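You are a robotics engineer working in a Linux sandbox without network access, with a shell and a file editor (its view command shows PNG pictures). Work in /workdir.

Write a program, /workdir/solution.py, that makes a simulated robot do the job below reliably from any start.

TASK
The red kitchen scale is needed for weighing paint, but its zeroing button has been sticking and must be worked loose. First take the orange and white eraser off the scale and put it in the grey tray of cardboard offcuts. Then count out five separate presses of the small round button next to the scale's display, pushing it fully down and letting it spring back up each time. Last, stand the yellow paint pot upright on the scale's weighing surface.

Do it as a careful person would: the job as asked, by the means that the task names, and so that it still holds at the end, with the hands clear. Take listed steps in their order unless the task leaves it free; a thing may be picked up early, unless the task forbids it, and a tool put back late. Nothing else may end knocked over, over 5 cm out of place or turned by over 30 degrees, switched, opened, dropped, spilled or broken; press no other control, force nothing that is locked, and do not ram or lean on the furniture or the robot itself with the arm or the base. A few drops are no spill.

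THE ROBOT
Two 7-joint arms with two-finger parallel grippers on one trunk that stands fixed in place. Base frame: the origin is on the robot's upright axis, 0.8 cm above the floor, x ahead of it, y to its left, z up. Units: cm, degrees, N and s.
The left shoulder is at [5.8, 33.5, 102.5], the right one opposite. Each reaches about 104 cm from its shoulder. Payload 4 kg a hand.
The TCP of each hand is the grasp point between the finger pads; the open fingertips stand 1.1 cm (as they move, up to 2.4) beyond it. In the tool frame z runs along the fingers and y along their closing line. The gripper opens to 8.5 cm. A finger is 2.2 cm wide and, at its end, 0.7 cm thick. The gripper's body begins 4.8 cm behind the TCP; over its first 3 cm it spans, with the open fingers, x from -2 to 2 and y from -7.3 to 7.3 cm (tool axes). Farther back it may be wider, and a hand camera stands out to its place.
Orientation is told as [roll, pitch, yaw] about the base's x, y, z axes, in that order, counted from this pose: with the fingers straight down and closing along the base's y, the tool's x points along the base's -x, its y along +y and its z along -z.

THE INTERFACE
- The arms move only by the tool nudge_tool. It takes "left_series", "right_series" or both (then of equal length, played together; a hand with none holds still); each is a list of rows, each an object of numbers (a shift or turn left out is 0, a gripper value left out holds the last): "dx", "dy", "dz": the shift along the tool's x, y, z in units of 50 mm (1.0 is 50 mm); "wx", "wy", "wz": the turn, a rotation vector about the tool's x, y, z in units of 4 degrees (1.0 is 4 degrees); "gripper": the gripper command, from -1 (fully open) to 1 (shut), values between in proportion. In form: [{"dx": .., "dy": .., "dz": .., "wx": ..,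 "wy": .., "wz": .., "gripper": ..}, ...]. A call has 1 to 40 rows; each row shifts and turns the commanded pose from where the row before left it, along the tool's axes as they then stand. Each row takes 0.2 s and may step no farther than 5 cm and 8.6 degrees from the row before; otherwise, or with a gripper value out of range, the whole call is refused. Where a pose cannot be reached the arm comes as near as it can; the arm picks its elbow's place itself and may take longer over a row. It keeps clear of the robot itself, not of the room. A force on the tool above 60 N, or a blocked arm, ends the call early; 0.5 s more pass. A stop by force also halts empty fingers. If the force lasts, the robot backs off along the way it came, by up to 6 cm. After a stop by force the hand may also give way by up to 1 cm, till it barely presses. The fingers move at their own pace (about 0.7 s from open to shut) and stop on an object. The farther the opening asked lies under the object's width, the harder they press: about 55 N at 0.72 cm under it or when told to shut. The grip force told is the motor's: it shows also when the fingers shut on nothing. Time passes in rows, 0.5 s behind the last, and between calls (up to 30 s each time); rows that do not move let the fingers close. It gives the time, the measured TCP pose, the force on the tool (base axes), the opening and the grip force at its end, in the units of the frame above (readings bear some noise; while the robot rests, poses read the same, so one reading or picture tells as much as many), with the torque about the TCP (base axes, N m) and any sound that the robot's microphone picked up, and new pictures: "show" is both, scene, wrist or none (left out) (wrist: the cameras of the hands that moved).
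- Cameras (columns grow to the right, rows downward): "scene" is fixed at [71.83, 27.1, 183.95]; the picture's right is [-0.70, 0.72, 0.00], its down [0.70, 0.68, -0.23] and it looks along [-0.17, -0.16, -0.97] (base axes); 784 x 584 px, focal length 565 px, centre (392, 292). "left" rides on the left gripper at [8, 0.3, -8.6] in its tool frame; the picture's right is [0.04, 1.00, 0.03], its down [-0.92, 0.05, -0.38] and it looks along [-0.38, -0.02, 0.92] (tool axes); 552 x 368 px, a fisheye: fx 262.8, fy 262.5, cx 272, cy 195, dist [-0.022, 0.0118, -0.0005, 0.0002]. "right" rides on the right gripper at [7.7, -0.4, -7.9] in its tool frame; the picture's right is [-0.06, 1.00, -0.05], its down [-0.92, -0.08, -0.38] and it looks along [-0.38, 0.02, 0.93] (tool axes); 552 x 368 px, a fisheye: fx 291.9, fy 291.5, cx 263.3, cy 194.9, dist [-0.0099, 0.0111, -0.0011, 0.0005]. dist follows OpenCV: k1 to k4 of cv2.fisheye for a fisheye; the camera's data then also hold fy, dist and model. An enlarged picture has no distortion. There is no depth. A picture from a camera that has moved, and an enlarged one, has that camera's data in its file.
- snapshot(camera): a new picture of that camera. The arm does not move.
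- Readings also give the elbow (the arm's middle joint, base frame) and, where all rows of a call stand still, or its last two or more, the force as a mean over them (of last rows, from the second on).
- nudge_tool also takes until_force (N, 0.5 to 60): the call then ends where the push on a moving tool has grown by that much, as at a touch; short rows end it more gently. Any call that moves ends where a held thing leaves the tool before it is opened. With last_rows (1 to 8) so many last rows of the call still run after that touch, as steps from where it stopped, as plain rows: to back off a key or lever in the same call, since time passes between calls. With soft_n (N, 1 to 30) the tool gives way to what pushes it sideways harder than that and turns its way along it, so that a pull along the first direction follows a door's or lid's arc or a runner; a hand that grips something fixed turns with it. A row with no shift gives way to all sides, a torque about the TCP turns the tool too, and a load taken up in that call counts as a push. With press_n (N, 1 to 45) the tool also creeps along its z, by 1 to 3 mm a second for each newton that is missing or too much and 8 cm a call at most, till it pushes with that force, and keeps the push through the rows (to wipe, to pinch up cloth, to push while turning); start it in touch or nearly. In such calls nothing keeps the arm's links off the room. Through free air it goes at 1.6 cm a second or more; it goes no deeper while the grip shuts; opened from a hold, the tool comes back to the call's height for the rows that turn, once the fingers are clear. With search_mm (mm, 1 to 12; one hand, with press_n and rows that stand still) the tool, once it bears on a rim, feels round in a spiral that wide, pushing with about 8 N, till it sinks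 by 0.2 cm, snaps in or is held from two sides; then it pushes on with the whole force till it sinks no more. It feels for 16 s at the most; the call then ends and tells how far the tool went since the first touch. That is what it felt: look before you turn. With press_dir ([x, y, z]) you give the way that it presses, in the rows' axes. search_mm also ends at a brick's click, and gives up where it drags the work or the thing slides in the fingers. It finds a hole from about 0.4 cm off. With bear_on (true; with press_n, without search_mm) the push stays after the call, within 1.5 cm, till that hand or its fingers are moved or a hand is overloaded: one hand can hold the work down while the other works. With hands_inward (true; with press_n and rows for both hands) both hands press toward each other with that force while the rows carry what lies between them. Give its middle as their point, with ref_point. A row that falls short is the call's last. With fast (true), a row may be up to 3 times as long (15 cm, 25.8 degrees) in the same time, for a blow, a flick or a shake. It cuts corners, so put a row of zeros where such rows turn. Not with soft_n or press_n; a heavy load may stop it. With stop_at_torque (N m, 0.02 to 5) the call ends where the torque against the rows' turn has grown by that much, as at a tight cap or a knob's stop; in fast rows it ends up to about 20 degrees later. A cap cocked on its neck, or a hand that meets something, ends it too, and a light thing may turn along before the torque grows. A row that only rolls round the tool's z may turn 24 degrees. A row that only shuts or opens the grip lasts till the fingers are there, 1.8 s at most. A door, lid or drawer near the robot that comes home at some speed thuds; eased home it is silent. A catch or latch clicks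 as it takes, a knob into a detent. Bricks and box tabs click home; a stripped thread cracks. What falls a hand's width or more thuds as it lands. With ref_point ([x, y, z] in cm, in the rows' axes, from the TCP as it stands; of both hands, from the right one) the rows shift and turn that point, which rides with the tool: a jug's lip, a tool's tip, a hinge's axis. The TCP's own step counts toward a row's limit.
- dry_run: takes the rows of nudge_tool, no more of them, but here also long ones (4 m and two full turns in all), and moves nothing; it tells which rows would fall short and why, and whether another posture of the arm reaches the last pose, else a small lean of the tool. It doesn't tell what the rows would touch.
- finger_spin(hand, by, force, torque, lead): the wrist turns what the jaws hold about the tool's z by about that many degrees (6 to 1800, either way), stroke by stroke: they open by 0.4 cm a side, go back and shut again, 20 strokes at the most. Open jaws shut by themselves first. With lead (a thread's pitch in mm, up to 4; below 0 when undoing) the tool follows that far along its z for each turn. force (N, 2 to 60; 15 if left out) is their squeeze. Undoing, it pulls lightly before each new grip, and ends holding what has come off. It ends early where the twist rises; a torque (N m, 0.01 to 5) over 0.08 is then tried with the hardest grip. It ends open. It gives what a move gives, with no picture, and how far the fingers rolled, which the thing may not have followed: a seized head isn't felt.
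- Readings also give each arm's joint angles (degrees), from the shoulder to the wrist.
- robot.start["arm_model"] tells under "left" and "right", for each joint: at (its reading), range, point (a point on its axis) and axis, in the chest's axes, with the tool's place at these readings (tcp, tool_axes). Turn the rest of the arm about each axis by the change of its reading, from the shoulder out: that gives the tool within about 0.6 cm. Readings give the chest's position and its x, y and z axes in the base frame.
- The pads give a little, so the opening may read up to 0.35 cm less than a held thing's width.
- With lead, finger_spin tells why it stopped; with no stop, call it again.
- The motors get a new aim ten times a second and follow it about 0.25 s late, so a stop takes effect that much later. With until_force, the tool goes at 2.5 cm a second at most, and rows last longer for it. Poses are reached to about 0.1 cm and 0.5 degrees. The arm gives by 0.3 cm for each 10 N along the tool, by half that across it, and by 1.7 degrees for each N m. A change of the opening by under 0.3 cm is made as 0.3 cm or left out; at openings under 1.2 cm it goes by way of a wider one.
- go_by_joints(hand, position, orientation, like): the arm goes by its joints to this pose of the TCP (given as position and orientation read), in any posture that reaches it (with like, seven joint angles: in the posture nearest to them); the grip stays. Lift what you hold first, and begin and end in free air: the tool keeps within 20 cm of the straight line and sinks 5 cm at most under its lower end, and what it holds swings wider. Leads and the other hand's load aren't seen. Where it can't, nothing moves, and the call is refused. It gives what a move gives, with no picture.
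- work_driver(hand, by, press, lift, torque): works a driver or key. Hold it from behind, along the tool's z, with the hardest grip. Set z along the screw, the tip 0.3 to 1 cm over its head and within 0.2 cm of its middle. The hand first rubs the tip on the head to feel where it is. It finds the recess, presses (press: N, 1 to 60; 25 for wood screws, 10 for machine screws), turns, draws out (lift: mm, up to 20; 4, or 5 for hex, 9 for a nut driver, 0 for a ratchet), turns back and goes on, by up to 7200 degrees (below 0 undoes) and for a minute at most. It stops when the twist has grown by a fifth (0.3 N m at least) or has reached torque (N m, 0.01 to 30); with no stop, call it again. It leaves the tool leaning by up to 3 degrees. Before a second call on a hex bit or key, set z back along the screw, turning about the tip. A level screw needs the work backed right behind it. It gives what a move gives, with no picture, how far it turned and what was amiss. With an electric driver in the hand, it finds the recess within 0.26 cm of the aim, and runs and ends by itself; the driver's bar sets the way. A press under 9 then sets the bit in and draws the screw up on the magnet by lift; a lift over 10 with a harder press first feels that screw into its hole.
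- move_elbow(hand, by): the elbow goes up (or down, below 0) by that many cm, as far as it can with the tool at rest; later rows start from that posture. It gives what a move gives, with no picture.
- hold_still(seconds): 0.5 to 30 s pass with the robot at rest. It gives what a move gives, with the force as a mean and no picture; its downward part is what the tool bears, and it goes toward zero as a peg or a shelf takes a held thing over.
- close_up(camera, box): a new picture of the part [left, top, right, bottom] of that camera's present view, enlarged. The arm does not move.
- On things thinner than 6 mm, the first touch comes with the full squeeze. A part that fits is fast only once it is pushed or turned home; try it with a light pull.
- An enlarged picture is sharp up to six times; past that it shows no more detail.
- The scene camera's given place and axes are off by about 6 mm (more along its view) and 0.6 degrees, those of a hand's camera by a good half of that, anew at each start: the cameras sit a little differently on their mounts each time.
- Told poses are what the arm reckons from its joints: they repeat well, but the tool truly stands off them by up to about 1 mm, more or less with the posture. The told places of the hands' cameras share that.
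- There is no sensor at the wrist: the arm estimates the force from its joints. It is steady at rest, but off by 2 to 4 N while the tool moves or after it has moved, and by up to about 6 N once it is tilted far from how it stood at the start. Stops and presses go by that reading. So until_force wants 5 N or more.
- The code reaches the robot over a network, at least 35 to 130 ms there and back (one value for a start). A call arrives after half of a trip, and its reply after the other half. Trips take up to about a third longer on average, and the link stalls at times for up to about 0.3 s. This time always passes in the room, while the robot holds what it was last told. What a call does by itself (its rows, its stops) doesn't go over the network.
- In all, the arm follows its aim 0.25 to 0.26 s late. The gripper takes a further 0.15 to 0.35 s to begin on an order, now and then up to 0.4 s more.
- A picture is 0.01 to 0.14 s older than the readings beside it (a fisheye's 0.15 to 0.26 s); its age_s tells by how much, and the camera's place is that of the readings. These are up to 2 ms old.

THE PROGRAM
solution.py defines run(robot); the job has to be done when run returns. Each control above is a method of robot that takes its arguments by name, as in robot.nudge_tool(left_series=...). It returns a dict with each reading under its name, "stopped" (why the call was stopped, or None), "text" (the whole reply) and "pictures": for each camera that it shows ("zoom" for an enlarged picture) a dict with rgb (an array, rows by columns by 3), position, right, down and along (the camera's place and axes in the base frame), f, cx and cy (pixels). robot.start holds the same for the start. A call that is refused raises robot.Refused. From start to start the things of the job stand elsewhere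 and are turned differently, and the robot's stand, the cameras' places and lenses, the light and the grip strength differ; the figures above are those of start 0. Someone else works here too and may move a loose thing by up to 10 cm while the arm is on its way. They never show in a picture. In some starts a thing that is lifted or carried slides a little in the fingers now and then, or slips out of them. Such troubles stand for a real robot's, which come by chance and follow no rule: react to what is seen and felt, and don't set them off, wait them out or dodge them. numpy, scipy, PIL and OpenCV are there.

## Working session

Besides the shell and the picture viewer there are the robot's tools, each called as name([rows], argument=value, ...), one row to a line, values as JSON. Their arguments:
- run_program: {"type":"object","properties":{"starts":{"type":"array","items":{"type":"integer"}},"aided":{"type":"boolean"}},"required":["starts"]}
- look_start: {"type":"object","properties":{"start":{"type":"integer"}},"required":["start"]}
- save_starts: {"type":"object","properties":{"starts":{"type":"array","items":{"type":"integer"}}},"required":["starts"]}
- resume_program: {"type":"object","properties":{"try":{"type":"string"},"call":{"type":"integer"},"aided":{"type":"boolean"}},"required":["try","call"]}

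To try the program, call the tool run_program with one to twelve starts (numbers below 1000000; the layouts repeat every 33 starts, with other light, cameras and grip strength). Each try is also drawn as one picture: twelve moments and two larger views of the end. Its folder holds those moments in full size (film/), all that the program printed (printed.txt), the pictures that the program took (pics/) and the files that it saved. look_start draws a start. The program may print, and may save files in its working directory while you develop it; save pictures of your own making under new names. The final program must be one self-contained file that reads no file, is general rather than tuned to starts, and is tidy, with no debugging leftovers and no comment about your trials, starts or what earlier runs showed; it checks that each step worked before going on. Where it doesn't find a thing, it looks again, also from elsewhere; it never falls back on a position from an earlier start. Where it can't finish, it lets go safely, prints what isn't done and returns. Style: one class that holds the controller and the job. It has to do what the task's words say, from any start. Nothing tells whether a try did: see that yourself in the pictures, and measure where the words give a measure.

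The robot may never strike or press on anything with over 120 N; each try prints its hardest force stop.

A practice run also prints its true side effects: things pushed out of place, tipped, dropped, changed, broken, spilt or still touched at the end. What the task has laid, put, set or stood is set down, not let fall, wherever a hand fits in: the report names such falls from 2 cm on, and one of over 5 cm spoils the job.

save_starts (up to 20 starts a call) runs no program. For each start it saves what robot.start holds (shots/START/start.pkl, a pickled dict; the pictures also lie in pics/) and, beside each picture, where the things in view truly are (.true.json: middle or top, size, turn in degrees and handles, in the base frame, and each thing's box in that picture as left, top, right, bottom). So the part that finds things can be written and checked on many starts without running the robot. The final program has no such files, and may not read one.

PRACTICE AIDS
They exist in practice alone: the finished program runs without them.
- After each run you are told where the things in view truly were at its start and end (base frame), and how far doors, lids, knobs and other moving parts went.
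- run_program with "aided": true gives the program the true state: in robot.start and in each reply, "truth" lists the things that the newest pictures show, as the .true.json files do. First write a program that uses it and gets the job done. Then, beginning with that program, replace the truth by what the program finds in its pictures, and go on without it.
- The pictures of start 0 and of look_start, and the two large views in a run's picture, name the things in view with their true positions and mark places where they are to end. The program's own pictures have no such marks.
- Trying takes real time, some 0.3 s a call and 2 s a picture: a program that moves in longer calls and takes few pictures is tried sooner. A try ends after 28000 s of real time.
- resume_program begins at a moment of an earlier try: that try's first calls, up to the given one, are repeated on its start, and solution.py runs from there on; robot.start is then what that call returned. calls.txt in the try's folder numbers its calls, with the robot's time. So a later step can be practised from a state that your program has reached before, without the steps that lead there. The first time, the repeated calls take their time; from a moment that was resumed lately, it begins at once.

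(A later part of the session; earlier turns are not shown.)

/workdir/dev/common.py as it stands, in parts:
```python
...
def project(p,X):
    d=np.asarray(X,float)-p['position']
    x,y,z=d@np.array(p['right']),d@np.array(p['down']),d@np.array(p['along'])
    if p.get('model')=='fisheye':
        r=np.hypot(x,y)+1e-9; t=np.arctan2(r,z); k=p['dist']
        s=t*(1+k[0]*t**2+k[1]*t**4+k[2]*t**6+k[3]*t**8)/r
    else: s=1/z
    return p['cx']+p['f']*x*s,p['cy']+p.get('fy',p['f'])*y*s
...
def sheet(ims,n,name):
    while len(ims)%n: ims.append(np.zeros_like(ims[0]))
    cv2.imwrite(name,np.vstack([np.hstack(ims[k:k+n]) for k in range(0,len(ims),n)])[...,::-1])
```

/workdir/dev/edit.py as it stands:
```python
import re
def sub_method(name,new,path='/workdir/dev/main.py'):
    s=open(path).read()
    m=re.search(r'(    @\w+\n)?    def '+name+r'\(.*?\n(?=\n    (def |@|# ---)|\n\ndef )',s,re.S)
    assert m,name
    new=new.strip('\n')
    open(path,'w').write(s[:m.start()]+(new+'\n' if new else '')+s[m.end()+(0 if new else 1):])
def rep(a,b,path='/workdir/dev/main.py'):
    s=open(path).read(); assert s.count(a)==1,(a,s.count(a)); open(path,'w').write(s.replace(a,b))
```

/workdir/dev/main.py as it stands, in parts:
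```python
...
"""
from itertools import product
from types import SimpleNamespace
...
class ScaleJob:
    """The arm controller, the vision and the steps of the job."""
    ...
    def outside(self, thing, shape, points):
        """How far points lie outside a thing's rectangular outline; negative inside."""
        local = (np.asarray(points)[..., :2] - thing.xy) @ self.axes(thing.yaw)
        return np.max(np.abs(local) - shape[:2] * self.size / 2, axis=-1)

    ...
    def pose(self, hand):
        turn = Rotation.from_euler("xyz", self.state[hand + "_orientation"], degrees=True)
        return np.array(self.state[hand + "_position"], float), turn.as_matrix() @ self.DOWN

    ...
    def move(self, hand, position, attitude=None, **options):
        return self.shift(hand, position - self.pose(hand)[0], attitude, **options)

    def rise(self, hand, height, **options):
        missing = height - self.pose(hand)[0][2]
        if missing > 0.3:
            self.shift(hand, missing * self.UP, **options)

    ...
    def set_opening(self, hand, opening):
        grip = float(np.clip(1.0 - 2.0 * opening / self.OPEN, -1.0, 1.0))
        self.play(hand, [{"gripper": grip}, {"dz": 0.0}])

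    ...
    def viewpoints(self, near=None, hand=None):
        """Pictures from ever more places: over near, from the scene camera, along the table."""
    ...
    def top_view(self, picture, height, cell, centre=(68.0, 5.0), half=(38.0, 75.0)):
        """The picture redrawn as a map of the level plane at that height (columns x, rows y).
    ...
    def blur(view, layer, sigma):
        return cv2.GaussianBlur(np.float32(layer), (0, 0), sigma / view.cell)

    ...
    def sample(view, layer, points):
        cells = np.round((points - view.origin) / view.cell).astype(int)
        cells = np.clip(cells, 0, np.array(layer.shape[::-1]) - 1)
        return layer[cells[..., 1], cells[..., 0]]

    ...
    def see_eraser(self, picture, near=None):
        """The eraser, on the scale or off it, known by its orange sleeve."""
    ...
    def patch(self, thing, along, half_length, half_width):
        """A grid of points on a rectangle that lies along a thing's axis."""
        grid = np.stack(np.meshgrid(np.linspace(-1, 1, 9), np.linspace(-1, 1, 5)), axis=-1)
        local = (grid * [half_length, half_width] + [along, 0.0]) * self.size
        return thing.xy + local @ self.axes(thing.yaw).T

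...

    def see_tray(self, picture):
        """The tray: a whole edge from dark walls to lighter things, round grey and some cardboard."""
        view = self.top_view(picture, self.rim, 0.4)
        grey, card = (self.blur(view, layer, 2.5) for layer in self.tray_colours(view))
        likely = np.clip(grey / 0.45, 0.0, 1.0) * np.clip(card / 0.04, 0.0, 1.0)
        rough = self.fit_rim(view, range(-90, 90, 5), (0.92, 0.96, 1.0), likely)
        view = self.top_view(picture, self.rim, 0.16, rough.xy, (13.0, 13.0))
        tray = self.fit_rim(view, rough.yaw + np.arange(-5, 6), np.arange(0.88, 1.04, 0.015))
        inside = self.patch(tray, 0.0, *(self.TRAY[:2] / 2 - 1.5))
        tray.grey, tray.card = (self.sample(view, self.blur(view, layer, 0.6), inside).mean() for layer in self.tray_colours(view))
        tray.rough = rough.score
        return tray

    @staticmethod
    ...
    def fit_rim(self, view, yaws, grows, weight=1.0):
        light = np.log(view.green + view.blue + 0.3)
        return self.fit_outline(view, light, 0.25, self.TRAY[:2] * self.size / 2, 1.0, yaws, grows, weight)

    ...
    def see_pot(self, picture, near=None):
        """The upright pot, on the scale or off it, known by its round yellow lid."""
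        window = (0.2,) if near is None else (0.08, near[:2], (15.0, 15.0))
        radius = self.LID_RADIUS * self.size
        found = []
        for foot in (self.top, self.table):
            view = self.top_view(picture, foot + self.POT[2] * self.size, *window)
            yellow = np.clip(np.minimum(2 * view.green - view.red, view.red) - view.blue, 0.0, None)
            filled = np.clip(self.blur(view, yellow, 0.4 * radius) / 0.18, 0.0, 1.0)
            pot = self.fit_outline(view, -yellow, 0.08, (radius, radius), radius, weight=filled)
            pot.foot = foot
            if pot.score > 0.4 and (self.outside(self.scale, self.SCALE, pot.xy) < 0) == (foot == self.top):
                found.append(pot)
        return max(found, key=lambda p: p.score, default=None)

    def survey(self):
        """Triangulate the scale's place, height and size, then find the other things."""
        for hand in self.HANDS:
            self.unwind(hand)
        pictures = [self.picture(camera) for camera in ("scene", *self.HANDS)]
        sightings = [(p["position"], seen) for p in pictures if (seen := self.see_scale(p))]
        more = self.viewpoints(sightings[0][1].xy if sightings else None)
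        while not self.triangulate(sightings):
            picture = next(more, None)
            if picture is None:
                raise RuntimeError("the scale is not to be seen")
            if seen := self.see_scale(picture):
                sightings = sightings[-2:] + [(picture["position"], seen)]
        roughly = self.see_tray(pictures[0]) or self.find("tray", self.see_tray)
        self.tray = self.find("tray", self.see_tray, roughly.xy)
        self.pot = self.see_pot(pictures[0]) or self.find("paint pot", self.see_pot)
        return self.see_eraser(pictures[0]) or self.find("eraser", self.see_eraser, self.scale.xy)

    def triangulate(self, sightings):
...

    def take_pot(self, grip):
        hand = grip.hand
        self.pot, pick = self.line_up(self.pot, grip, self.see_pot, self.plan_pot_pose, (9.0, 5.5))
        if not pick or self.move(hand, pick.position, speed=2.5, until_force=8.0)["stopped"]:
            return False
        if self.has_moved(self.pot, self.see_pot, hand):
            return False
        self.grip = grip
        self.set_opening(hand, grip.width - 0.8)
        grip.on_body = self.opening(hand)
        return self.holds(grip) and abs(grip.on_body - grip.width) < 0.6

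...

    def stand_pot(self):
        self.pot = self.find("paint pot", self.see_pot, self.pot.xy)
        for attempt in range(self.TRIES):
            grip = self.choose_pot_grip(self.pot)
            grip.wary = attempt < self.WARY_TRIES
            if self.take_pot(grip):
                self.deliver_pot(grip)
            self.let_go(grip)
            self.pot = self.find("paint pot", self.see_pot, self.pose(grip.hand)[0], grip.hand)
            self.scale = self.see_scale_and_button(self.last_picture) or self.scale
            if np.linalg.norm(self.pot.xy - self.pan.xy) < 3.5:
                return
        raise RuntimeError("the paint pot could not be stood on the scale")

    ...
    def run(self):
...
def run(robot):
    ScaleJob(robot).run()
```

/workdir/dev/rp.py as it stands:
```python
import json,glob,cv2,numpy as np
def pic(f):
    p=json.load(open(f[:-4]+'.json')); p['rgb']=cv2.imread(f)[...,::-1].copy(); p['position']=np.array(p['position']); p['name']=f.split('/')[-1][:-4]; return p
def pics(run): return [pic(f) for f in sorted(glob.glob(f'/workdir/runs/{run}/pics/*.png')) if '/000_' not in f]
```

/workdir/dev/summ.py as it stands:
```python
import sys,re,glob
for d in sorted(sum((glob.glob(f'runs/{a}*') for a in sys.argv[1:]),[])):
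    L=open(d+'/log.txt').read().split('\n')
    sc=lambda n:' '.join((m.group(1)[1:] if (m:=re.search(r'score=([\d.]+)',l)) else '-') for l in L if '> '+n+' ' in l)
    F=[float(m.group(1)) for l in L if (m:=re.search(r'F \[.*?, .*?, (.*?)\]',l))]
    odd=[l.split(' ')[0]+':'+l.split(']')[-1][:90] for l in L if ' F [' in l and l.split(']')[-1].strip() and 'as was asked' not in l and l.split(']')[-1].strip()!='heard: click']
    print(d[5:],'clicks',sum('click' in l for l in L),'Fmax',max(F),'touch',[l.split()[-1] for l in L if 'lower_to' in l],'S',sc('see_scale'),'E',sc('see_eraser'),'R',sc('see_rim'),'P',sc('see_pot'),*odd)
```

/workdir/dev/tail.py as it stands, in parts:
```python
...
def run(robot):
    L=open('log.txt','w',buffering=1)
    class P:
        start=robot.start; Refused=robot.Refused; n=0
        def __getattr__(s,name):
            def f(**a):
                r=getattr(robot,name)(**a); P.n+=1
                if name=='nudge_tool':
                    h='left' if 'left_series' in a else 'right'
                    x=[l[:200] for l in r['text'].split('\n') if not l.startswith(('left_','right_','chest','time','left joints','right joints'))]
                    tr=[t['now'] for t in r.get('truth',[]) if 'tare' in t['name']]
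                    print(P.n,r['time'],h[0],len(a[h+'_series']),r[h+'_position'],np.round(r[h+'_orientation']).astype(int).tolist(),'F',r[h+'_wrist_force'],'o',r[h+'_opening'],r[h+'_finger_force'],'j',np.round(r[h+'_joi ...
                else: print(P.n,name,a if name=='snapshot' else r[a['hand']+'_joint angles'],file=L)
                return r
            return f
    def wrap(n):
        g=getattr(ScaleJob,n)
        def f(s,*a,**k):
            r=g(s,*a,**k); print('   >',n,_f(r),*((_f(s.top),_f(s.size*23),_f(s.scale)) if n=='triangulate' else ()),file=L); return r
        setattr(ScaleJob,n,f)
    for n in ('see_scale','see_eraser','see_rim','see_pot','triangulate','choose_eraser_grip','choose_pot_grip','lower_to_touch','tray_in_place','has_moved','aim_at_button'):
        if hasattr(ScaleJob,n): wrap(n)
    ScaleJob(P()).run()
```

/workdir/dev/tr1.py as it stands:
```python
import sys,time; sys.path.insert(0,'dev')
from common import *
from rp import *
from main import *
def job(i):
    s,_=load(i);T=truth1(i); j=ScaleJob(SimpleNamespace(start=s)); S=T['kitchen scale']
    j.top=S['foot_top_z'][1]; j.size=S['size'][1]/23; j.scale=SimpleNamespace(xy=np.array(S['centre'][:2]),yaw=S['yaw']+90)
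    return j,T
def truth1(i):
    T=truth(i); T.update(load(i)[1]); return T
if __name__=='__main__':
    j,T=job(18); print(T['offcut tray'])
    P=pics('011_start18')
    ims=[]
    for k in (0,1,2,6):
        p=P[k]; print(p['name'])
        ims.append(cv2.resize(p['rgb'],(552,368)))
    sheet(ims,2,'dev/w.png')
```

```bash
cd /workdir && cat > /tmp/e.py <<'E'
import sys; sys.path.insert(0,'/workdir/dev')
from edit import *
sub_method('see_tray','''
    def see_tray(self, picture):
        """The tray: a whole edge from dark walls to lighter things, round grey with some cardboard."""
        view = self.top_view(picture, self.rim, 0.4)
        grey, card = self.tray_colours(view, 2.5)
        likely = np.clip(grey / 0.45, 0.0, 1.0) * np.clip(card / 0.04, 0.0, 1.0)
        rough = self.fit_rim(view, range(-90, 90, 5), (0.92, 0.96, 1.0), likely)
        view = self.top_view(picture, self.rim, 0.16, rough.xy, (13.0, 13.0))
        tray = self.fit_rim(view, rough.yaw + np.arange(-5, 6), np.arange(0.88, 1.04, 0.015))
        inside = self.patch(tray, 0.0, *self.TRAY[:2] / 2 - 1.5)
        grey, card = (self.sample(view, layer, inside).mean() for layer in self.tray_colours(view, 0.6))
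        return tray if tray.score > 0.57 and grey > 0.5 and 0.03 < card < 0.35 else None
''')
sub_method('tray_colours','''
    def tray_colours(self, view, sigma):
        """The local shares of grey and of cardboard."""
        warm = view.red - view.blue
        grey = (np.abs(warm) < 0.15) & (view.green > 0.2) & (view.green < 0.85)
        card = (warm > 0.25 * view.red) & (view.green - view.blue > 0.3 * warm) & (view.red > 0.35)
        return self.blur(view, grey, sigma), self.blur(view, card, sigma)
''')
sub_method('find','''
    def find(self, name, see, near=None, hand=None, pictures=()):
        for picture in chain(pictures, self.viewpoints(near, hand)):
            if thing := see(picture):
                return thing
        raise RuntimeError(f"the {name} is not to be seen")
''')
rep('from itertools import product','from itertools import chain, product')
rep('''        roughly = self.see_tray(pictures[0]) or self.find("tray", self.see_tray)
        self.tray = self.find("tray", self.see_tray, roughly.xy)
        self.pot = self.see_pot(pictures[0]) or self.find("paint pot", self.see_pot)
        return self.see_eraser(pictures[0]) or self.find("eraser", self.see_eraser, self.scale.xy)
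''','''        roughly = self.find("tray", self.see_tray, pictures=pictures)
        self.tray = self.find("tray", self.see_tray, roughly.xy)
        self.pot = self.find("paint pot", self.see_pot, pictures=pictures)
        return self.find("eraser", self.see_eraser, self.scale.xy, pictures=pictures[:1])
''')
E
python3 /tmp/e.py && cat > dev/tr3.py <<'E'
import sys,time,json; sys.path.insert(0,'dev')
from tr1 import *
cv2.setNumThreads(1)
from multiprocessing import Pool
def one(run):
    i=int(run.split('start')[1]); j,T=job(i); t=T['offcut tray']; out=[]
    tr=SimpleNamespace(xy=np.array(t['centre'][:2]),yaw=t['yaw'])
    for p in pics(run):
        x=j.see_pot(p)
        if x and np.linalg.norm(x.xy-T['yellow paint pot']['centre'][:2])>3 and j.outside(j.scale,j.SCALE,x.xy)>0: out.append(f"POT {run} {p['name']} {x.xy.round(1)} true {T['yellow paint pot']['centre'][:2]} {x.score:.2f} cam {p['position'].round(0)}")
        x=j.see_eraser(p)
        if x and j.outside(j.scale,j.SCALE,x.xy)>0: out.append(f"ERA {run} {p['name']} {x.xy.round(1)} intray {j.outside(tr,j.TRAY,x.xy)<0} {x.score:.2f} {x.length:.1f}x{x.width:.1f} cam {p['position'].round(0)}")
    return out
if __name__=='__main__':
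    runs=[r for r in sorted(os.listdir('runs')) if r[:3] in sys.argv[1:]]
    print('\n'.join(sorted(sum(Pool(2).map(one,runs,1),[]))))
E
time python3 dev/tr3.py 010 011 008 > /tmp/o.txt; grep POT /tmp/o.txt | cut -c1-120; grep 'intray False' /tmp/o.txt| cut -c1-120; grep 'intray True' /tmp/o.txt | awk '{print $2,$3}' | tr '\n' ';'
```

```text
POT 008_start2 008_left [89.4 42.6] true [66.5, -13.1] 0.58 cam [ 44.  33. 111.]
POT 008_start2 113_left [89.4 42.4] true [66.5, -13.1] 0.56 cam [ 44.  33. 111.]
POT 008_start2 120_right [65.8 -1.6] true [66.5, -13.1] 0.87 cam [ 68.  -1. 103.]
POT 008_start2 125_left [66.  -2.4] true [66.5, -13.1] 0.85 cam [69. -7. 93.]
POT 008_start2 127_left [66.  -2.4] true [66.5, -13.1] 0.83 cam [70. -7. 90.]
POT 008_start2 129_left [66.2 -2.6] true [66.5, -13.1] 0.68 cam [70. -7. 85.]
POT 008_start2 140_scene [96.  44.8] true [66.5, -13.1] 0.42 cam [ 66.  52. 171.]
POT 008_start4 104_left [95.6 56.2] true [60.1, -24.8] 0.57 cam [ 43.  33. 125.]
POT 008_start5 103_left [104.4  49.6] true [58.3, -27.6] 0.53 cam [ 44.  32. 123.]
POT 008_start6 007_left [101.2  62.8] true [76.6, -27.1] 0.53 cam [ 44.  33. 125.]
POT 008_start6 015_left [ 74.8 -24. ] true [76.6, -27.1] 0.54 cam [ 69.  -7. 116.]
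POT 008_start6 115_left [101.6  63. ] true [76.6, -27.1] 0.49 cam [ 44.  33. 125.]
POT 008_start8 105_left [100.8  54.6] true [73.7, -24.5] 0.49 cam [ 44.  33. 122.]
POT 008_start9 008_left [95.4 57.2] true [70.1, -21.7] 0.50 cam [ 44.  33. 128.]
POT 008_start9 114_left [95.2 57.4] true [70.1, -21.7] 0.53 cam [ 44.  33. 128.]
POT 010_start21 012_left [65.4 -1. ] true [67.9, -14.0] 0.47 cam [ 58.  62. 109.]
POT 010_start21 037_left [66.2 -1. ] true [67.9, -14.0] 0.49 cam [ 59.  63. 110.]
POT 010_start21 065_left [65.8 -1.4] true [67.9, -14.0] 0.52 cam [ 59.  63. 110.]
POT 010_start21 067_left [66.  -2.2] true [67.9, -14.0] 0.54 cam [ 59.  63. 109.]
POT 010_start21 173_right [67.6 -5.2] true [67.9, -14.0] 0.88 cam [ 71.  -3. 109.]
POT 010_start21 178_left [68. -5.] true [67.9, -14.0] 0.87 cam [ 72.  -8. 100.]
POT 010_start21 180_left [68. -5.] true [67.9, -14.0] 0.85 cam [72. -9. 97.]
POT 010_start21 182_left [67.8 -5. ] true [67.9, -14.0] 0.73 cam [72. -9. 91.]
POT 010_start3 008_left [ 70.2 -23.4] true [73.3, -32.1] 0.57 cam [ 50.  38. 127.]
POT 010_start3 114_left [104.2  44.6] true [73.3, -32.1] 0.56 cam [ 50.  38. 127.]
POT 010_start30 011_left [ 62.4 -26.4] true [59.4, -37.8] 0.52 cam [ 77.  24. 114.]
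POT 010_start30 034_left [ 62.4 -26.6] true [59.4, -37.8] 0.52 cam [ 77.  23. 114.]
POT 010_start30 062_left [ 62.4 -26.8] true [59.4, -37.8] 0.53 cam [ 76.  23. 114.]
POT 010_start30 064_left [ 62.4 -26.8] true [59.4, -37.8] 0.50 cam [ 77.  23. 114.]
POT 010_start5 011_left [ 59.2 -15.4] true [58.3, -27.6] 0.41 cam [ 65.  39. 109.]
POT 010_start5 084_left [ 59.2 -15.2] true [58.3, -27.6] 0.41 cam [ 65.  39. 109.]
POT 010_start5 155_left [99.4 27.6] true [58.3, -27.6] 0.48 cam [ 50.  38. 123.]
POT 010_start9 138_right [ 71.2 -10. ] true [70.1, -21.7] 0.88 cam [ 74. -10. 113.]
POT 010_start9 141_right [ 71. -10.] true [70.1, -21.7] 0.86 cam [ 73.  -7. 105.]
POT 010_start9 143_right [ 71. -10.] true [70.1, -21.7] 0.86 cam [ 73.  -8. 101.]
POT 010_start9 145_right [ 71. -10.] true [70.1, -21.7] 0.80 cam [74. -8. 96.]
POT 011_start11 011_left [ 65.6 -18. ] true [64.2, -29.0] 0.46 cam [ 75.  26. 112.]
POT 011_start11 039_left [ 65.4 -18.2] true [64.2, -29.0] 0.49 cam [ 75.  26. 112.]
POT 011_start11 041_left [ 65.4 -18.2] true [64.2, -29.0] 0.50 cam [ 75.  26. 112.]
POT 011_start11 110_left [100.4  28.8] true [64.2, -29.0] 0.53 cam [ 50.  38. 125.]
POT 011_start14 016_left [96.  33.4] true [72.3, -17.5] 0.44 cam [ 70.   5. 103.]
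POT 011_start14 019_left [93.4 31. ] true [72.3, -17.5] 0.45 cam [ 69.   3. 100.]
POT 011_start16 015_left [ 64.6 -17.2] true [64.6, -20.6] 0.63 cam [64.  5. 97.]
POT 011_start16 114_left [88.2 64.4] true [64.6, -20.6] 0.49 cam [ 50.  38. 121.]
POT 011_start18 144_left [86.6 55.8] true [58.5, -22.1] 0.54 cam [ 50.  37. 120.]
POT 011_start19 010_left [100.8  53.6] true [67.3, -23.4] 0.41 cam [ 80.  21. 105.]
POT 011_start19 038_left [ 68.  -15.2] true [67.3, -23.4] 0.45 cam [ 79.  21. 106.]
POT 011_start19 040_left [ 68.  -15.4] true [67.3, -23.4] 0.44 cam [ 79.  20. 106.]
POT 011_start19 110_left [100.8  37.6] true [67.3, -23.4] 0.53 cam [ 50.  38. 116.]
POT 011_start22 014_left [ 59.  -17.6] true [57.6, -24.7] 0.46 cam [ 67.  15. 104.]
POT 011_start22 019_left [92.2 32. ] true [57.6, -24.7] 0.43 cam [ 67. -10.  93.]
POT 011_start22 021_left [82.8  3.2] true [57.6, -24.7] 0.45 cam [ 68. -11.  91.]
POT 011_start22 030_left [ 59.4 -17.4] true [57.6, -24.7] 0.40 cam [ 68.  14. 104.]
POT 011_start22 035_left [79.6 27.2] true [57.6, -24.7] 0.47 cam [ 59. -11.  92.]
POT 011_start22 037_left [81.  27.4] true [57.6, -24.7] 0.51 cam [ 59. -11.  89.]
POT 011_start22 044_left [76.6 19.8] true [57.6, -24.7] 0.45 cam [ 59. -11.  85.]
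POT 011_start22 058_left [ 59.4 -17.6] true [57.6, -24.7] 0.41 cam [ 68.  14. 104.]
POT 011_start22 060_left [ 59.2 -17.8] true [57.6, -24.7] 0.41 cam [ 68.  14. 104.]
POT 011_start22 126_left [97.4 28.2] true [57.6, -24.7] 0.57 cam [ 50.  38. 116.]
POT 011_start23 115_left [96.4 31.8] true [69.2, -26.3] 0.44 cam [ 50.  38. 120.]
ERA 008_start2 030_left [56.4 49.2] intray False 0.24 3.2x2.4 cam [70. 55. 87.]
ERA 008_start2 032_left [57.1 49.5] intray False 0.25 3.2x2.3 cam [70. 56. 88.]
ERA 008_start7 042_left [69.6 35.1] intray False 0.28 3.5x2.6 cam [79. 36. 96.]
ERA 008_start8 090_right [ 95.7 -43.7] intray False 0.16 3.5x2.2 cam [ 78. -24.  94.]
ERA 010_start21 034_left [68.3 30.2] intray False 0.36 3.8x2.3 cam [ 69.  35. 110.]
ERA 010_start21 037_left [68.3 29.5] intray False 0.39 3.8x2.3 cam [ 59.  63. 110.]
ERA 010_start21 042_left [68.1 30.7] intray False 0.28 3.9x2.2 cam [71. 22. 96.]
ERA 010_start21 044_left [68.  30.9] intray False 0.29 3.9x2.3 cam [70. 23. 93.]
ERA 010_start21 050_left [68.1 30.8] intray False 0.31 4.1x2.4 cam [70. 23. 89.]
ERA 010_start21 056_left [49.7 59.3] intray False 0.27 3.8x2.6 cam [64. 63. 94.]
ERA 010_start21 173_right [104.8 -43. ] intray False 0.18 4.0x2.2 cam [ 71.  -3. 109.]
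ERA 010_start30 008_left [ 62.4 -21.8] intray False 0.35 3.8x2.8 cam [ 51.  38. 128.]
ERA 010_start30 011_left [ 60.6 -21.9] intray False 0.41 4.0x2.3 cam [ 77.  24. 114.]
ERA 010_start5 053_left [62.9 14.6] intray False 0.41 3.7x2.2 cam [ 66.  18. 109.]
ERA 010_start5 056_left [62.8 14.7] intray False 0.39 3.7x2.4 cam [ 65.  39. 109.]
ERA 010_start5 061_left [62.7 14.6] intray False 0.41 3.7x2.3 cam [71. 17. 96.]
ERA 010_start5 063_left [62.7 14.7] intray False 0.32 3.8x2.3 cam [71. 17. 93.]
ERA 010_start5 069_left [62.6 14.6] intray False 0.18 3.9x2.4 cam [70. 17. 89.]
ERA 010_start5 140_right [ 56.7 -28. ] intray False 0.16 4.0x1.9 cam [ 64. -27.  91.]
ERA 011_start22 049_left [58.8 13.1] intray False 0.23 3.2x2.1 cam [73. 17. 88.]
008_start2 041_left;008_start2 044_left;008_start2 113_left;008_start2 139_right;008_start2 140_scene;008_start2 146_left;008_start3 059_left;008_start3 063_right;008_start3 127_left;008_start3 128_scene;008_start3 135_right;008_start4 026_left;008_start4 035_left;008_start4 039_right;008_start4 104_left;008_start4 111_right;008_start5 034_left;008_start5 038_right;008_start5 103_left;008_start5 110_right;008_start6 045_left;008_start6 049_right;008_start6 115_left;008_start6 116_scene;008_start6 123_right;008_start7 040_left;008_start7 054_left;008_start7 123_left;008_start8 035_left;008_start8 039_right;008_start8 105_left;008_start8 106_scene;008_start8 113_right;008_start9 031_left;008_start9 033_left;008_start9 042_left;008_start9 045_left;008_start9 050_left;008_start9 114_left;008_start9 115_scene;008_start9 136_left;010_start13 053_left;010_start13 062_left;010_start13 064_left;010_start13 072_left;010_start13 134_right;010_start21 065_left;010_start21 067_left;010_start21 070_left;010_start21 191_right;010_start21 198_left;010_start3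 029_left;010_start3 038_left;010_start3 040_left;010_start3 046_right;010_start3 114_left;010_start30 062_left;010_start30 064_left;010_start30 068_right;010_start30 140_right;010_start5 084_left;010_start5 086_left;010_start5 090_right;010_start5 155_left;010_start5 161_right;010_start9 046_left;010_start9 055_left;010_start9 057_left;010_start9 060_left;010_start9 065_left;010_start9 178_right;010_start9 184_left;011_start10 039_left;011_start10 041_left;011_start10 044_left;011_start10 049_left;011_start10 119_right;011_start10 126_left;011_start11 030_left;011_start11 039_left;011_start11 041_left;011_start11 045_right;011_start11 110_left;011_start11 118_right;011_start14 030_left;011_start14 039_left;011_start14 041_left;011_start14 044_left;011_start14 114_left;011_start14 121_right;011_start16 029_left;011_start16 038_left;011_start16 040_left;011_start16 114_left;011_start16 121_right;011_start18 065_left;011_start18 073_left;011_start18 076_left;011_start18 079_left;011_start18 083_right;011_start18 144_left;011_start19 029_left;011_start19 038_left;011_start19 040_left;011_start19 110_left;011_start22 058_left;011_start22 060_left;011_start22 064_right;011_start22 107_right;011_start22 126_left;011_start22 133_right;011_start23 037_left;011_start23 039_left;011_start23 043_right;011_start23 115_left;011_start23 122_right;
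real	1m15.596s
user	2m19.402s
sys	0m9.615s
```

```bash
cd /workdir && cat > /tmp/a.py <<'E'
import sys; sys.path.insert(0,'dev')
from tr1 import *
ims=[]
for run,n,xy in [('010_start30','011_left',(60.6,-21.9)),('010_start30','008_left',(62.4,-21.8)),('010_start5','140_right',(56.7,-28)),('008_start8','090_right',(95.7,-43.7)),('008_start2','008_left',(89.4,42.6)),('011_start18','144_left',(86.6,55.8)),('011_start22','021_left',(82.8,3.2)),('011_start16','015_left',(64.6,-17.2))]:
    j,T=job(int(run.split('start')[1])); p=pic(f'runs/{run}/pics/{n}.png')
    u,v=project(p,[*xy,j.table+(1 if len(ims)<4 else 6.6)]); im=p['rgb'].copy(); cv2.circle(im,(int(u),int(v)),25,(255,0,255),1)
    ims.append(cv2.resize(im,(414,276),interpolation=cv2.INTER_AREA))
sheet(ims,4,'dev/w.png')
E
python3 /tmp/a.py; (python3 dev/vis.py $(seq 0 19) > /tmp/v1.txt & python3 dev/vis.py $(seq 20 39) > /tmp/v2.txt; wait); cat /tmp/v1.txt /tmp/v2.txt | awk -F'|' '{split($1,a," "); print a[1],"|",$2,"|",$3,"|",$4}'
```

```text
0 |  0.1 2 0.40 3.7x2.4  |  0.2 0 0.74  |  0.2 0 0.84 1.7s
1 |  0.2 -0 0.42 3.8x2.4  |  0.2 -2 0.67  |  0.0 0 0.84 1.8s
2 |  0.3 1 0.47 3.7x2.5  |  0.5 0 0.73  |  0.6 0 0.77 1.7s
3 |  0.2 -1 0.39 3.6x2.3  |  NONE  |  0.2 0 0.86 1.7s
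4 |  0.2 1 0.39 3.6x2.4  |  0.4 0 0.72  |  0.2 0 0.83 1.7s
5 |  0.3 -0 0.42 3.8x2.5  |  0.4 0 0.71  |  0.3 0 0.80 1.7s
6 |  0.5 -1 0.23 3.7x2.6  |  0.8 0 0.74  |  0.8 0 0.86 1.7s
7 |  0.3 0 0.38 3.6x2.4  |  0.4 1 0.68  |  0.3 0 0.87 1.6s
8 |  0.4 1 0.36 3.6x2.5  |  0.8 0 0.78  |  0.6 0 0.82 1.7s
9 |  0.2 1 0.51 3.8x2.4  |  0.2 0 0.70  |  0.3 0 0.84 1.7s
10 |  0.1 0 0.43 3.8x2.6  |  0.2 0 0.75  |  0.1 0 0.85 1.7s
11 |  0.3 -0 0.40 3.7x2.5  |  0.3 0 0.69  |  0.3 0 0.88 1.7s
12 |  0.0 -1 0.43 3.8x2.3  |  0.3 0 0.74  |  0.1 0 0.87 1.6s
13 |  0.0 -3 0.46 3.8x2.2  |  0.5 -1 0.71  |  0.5 0 0.86 1.8s
14 |  0.1 0 0.58 3.9x2.5  |  NONE  |  0.1 0 0.86 1.8s
15 |  0.3 -0 0.42 3.8x2.5  |  0.2 0 0.72  |  0.2 0 0.84 1.7s
16 |  0.2 1 0.45 3.7x2.4  |  0.3 -1 0.72  |  0.1 0 0.84 1.8s
17 |  0.1 0 0.41 3.7x2.4  |  0.5 0 0.74  |  0.2 0 0.83 1.8s
18 |  0.1 0 0.44 3.6x2.4  |  0.3 0 0.75  |  0.0 0 0.84 1.7s
19 |  0.3 0 0.36 3.6x2.4  |  0.2 0 0.71  |  0.2 0 0.80 1.8s
20 |  0.2 1 0.46 3.6x2.3  |  0.0 0 0.66  |  0.3 0 0.85 1.6s
21 |  0.2 -0 0.43 3.8x2.4  |  0.6 0 0.72  |  0.4 0 0.81 1.7s
22 |  0.2 0 0.41 3.6x2.3  |  0.3 1 0.73  |  0.4 0 0.84 1.7s
23 |  0.3 0 0.46 3.8x2.4  |  0.4 -1 0.74  |  0.2 0 0.84 1.6s
24 |  0.1 -1 0.49 3.7x2.4  |  0.1 0 0.70  |  0.2 0 0.80 1.7s
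25 |  0.2 -1 0.46 3.7x2.3  |  0.5 -1 0.71  |  0.5 0 0.80 1.7s
26 |  0.2 -1 0.52 4.0x2.7  |  0.2 0 0.71  |  0.3 0 0.89 1.6s
27 |  0.1 -2 0.38 3.7x2.5  |  0.4 0 0.73  |  0.4 0 0.88 1.7s
28 |  0.2 -1 0.40 3.8x2.6  |  0.3 1 0.76  |  0.2 0 0.83 1.7s
29 |  0.2 1 0.44 3.8x2.4  |  0.6 1 0.75  |  0.4 0 0.85 1.7s
30 |  0.3 -2 0.44 3.7x2.3  |  0.4 0 0.74  |  0.2 0 0.83 1.8s
31 |  0.2 -1 0.43 3.7x2.4  |  0.2 0 0.74  |  0.2 0 0.83 1.7s
32 |  0.2 -3 0.42 3.8x2.4  |  0.6 0 0.75  |  0.2 0 0.81 1.7s
33 |  0.1 -2 0.44 3.6x2.4  |  0.6 0 0.71  |  0.3 0 0.85 1.7s
34 |  0.1 1 0.45 3.8x2.5  |  0.3 -2 0.57  |  0.3 0 0.86 1.8s
35 |  0.2 1 0.32 3.7x2.6  |  0.1 0 0.71  |  0.2 0 0.79 1.8s
36 |  0.1 -1 0.47 3.8x2.4  |  0.3 0 0.71  |  0.1 0 0.87 1.9s
37 |  0.2 1 0.38 3.7x2.5  |  0.8 1 0.69  |  0.5 0 0.84 1.9s
38 |  0.4 -1 0.48 3.7x2.5  |  0.7 0 0.74  |  0.5 0 0.83 1.8s
39 |  0.1 -0 0.39 3.6x2.5  |  0.3 0 0.74  |  0.1 0 0.82 1.9s
```

View /workdir/dev/w.png

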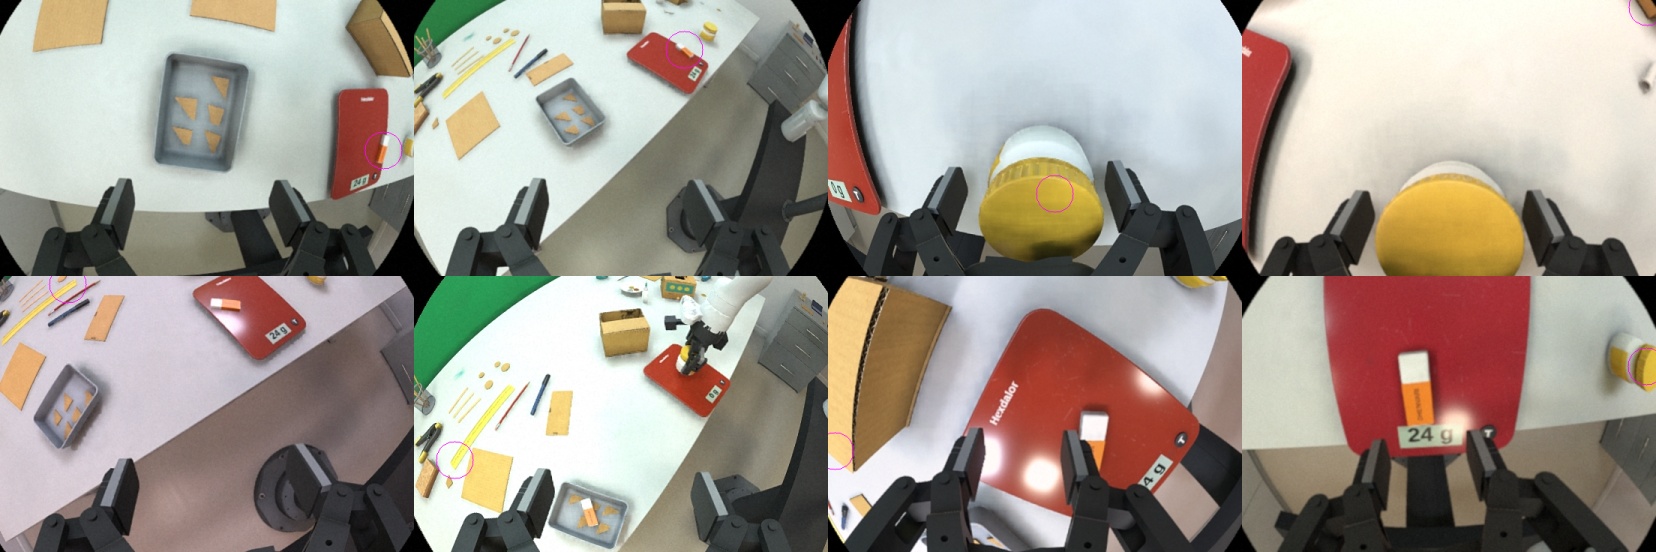

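```bash
cd /workdir && for d in runs/006* runs/008* runs/010* runs/011*; do echo -n "${d#runs/} "; grep '> see_pot' $d/log.txt | sed 's/.*score=\([0-9.]*\).*/\1/; s/.*None/-/' | tr '\n' ' '; echo; done; grep -n "chain\|see_rim" dev/main.py
```

```text
006_start1 0.83 0.79 0.68 - 0.88 
006_start12 0.86 0.90 0.89 0.72 0.88 
006_start15 0.84 0.81 0.78 0.48 0.85 
006_start17 0.84 0.84 0.82 0.51 0.87 
006_start32 0.81 0.87 0.83 0.53 0.89 
006_start5 0.80 0.83 0.77 0.48 0.86 0.81 0.82 0.47 0.86 
008_start2 0.79 0.86 0.86 0.85 0.71 0.87 0.86 0.81 0.57 0.87 
008_start3 0.85 0.87 0.85 0.51 0.91 
008_start4 0.84 0.88 0.85 0.46 0.89 
008_start5 0.80 0.84 0.78 0.51 0.87 
008_start6 0.86 0.80 0.76 0.48 0.85 
008_start7 0.88 0.90 0.89 0.77 0.90 
008_start8 0.81 0.85 0.85 0.53 0.87 
008_start9 0.84 0.83 0.84 0.74 0.85 0.43 - 0.66 0.43 - 0.68 0.42 - 0.67 0.42 - 0.65 0.43 - 0.68 0.42 - 0.70 
010_start13 0.86 0.89 0.85 0.81 0.50 0.81 
010_start21 0.82 0.88 0.88 0.83 0.67 0.86 0.87 0.84 0.66 0.88 0.88 0.83 0.68 0.90 
010_start3 0.86 0.87 0.88 0.84 0.53 0.89 
010_start30 0.83 0.88 0.85 0.81 0.55 0.89 
010_start5 0.81 0.87 0.85 0.83 0.61 0.89 
010_start9 0.84 0.88 0.84 0.84 0.74 0.88 0.83 0.82 0.74 0.87 0.81 0.78 0.62 0.85 
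011_start10 0.84 0.89 0.89 0.88 0.78 0.90 
011_start11 0.88 0.89 0.89 0.84 0.66 0.90 
011_start14 0.86 0.87 0.84 0.80 0.78 0.86 
011_start16 0.85 0.89 0.88 0.85 0.66 0.90 
011_start18 0.87 0.87 0.86 0.84 0.61 0.87 
011_start19 0.82 0.90 0.90 0.89 0.79 0.91 
011_start22 0.85 0.87 0.85 0.86 0.73 0.88 
011_start23 0.84 0.88 0.85 0.83 0.66 0.89 
5:from itertools import chain, product
253:        for picture in chain(pictures, self.viewpoints(near, hand)):
```

```bash
cd /workdir && cat > /tmp/e.py <<'E'
import sys; sys.path.insert(0,'/workdir/dev')
from edit import *
rep('''        """The upright pot, on the scale or off it, known by its round yellow lid."""
        window = (0.2,) if near is None else (0.08, near[:2], (15.0, 15.0))
''','''        """The pot, on the scale or off it, known by its round yellow lid; near a given place, by part of it."""
        window, least = ((0.2,), 0.65) if near is None else ((0.08, near[:2], (15.0, 15.0)), 0.4)
''')
rep('if pot.score > 0.4 and','if pot.score > least and')
rep('''            self.pot = self.find("paint pot", self.see_pot, self.pose(grip.hand)[0], grip.hand)
''','''            self.pot = self.find_pot(self.pose(grip.hand)[0], grip.hand)
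''')
rep('''    def stand_pot(self):
        self.pot = self.find("paint pot", self.see_pot, self.pot.xy)
''','''    def stand_pot(self):
        self.pot = self.find_pot(self.pot.xy)
''')
rep('''    def take_pot(self, grip):
''','''    def find_pot(self, near, hand=None):
        return self.find("paint pot", lambda p: self.see_pot(p) or self.see_pot(p, near), near, hand)

    def take_pot(self, grip):
''')
E
python3 /tmp/e.py; sed -i "s/'see_rim'/'see_tray'/" dev/tail.py dev/summ.py
cat > dev/inject.py <<'E'


# ---- development only: let things go at awkward places, to exercise the recovery
def _inject():
    ce,cp=ScaleJob.carry_eraser,ScaleJob.carry_pot
    def along(s,hand,goal,thing,shape,d):
        a=s.pose(hand)[0]; P=a+np.linspace(0,1,400)[:,None]*(goal-a)
        return P[np.argmin(np.abs(s.outside(thing,shape,P)-d))]
    def case(s): return int(abs(s.robot.start['left_position'][0])*100)
    def carry_eraser(s,grip,drop,foot):
        if getattr(s,'_e',0): return ce(s,grip,drop,foot)
        s._e=1; goal=drop.position+(s.rim-foot+1.0)*s.UP; s.rise(grip.hand,goal[2],speed=8.0)
        n,d=[('scale',0.5),('tray',0.8),('tray',0.0),('scale',1.2),('tray',1.8)][case(s)%5]
        print('inject eraser',n,d)
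        s.move(grip.hand,along(s,grip.hand,goal,getattr(s,n),getattr(s,n.upper()),d)); s.set_opening(grip.hand,grip.width+0.7); s.set_opening(grip.hand,0.0)
        return False
    def carry_pot(s,grip,drop):
        if getattr(s,'_p',0): return cp(s,grip,drop)
        s._p=1; goal=drop.position+2*s.UP; s.rise(grip.hand,goal[2],speed=8.0)
        d=[0.7,1.5,2.3][case(s)%3]; print('inject pot',d)
        s.move(grip.hand,along(s,grip.hand,goal,s.scale,s.SCALE,d),speed=5.0); s.set_opening(grip.hand,8.5)
        return False
    ScaleJob.carry_eraser,ScaleJob.carry_pot=carry_eraser,carry_pot
_inject()
E
cat dev/main.py dev/tail.py > solution.py; python3 -c "import solution"
```

```text
(no output)
```

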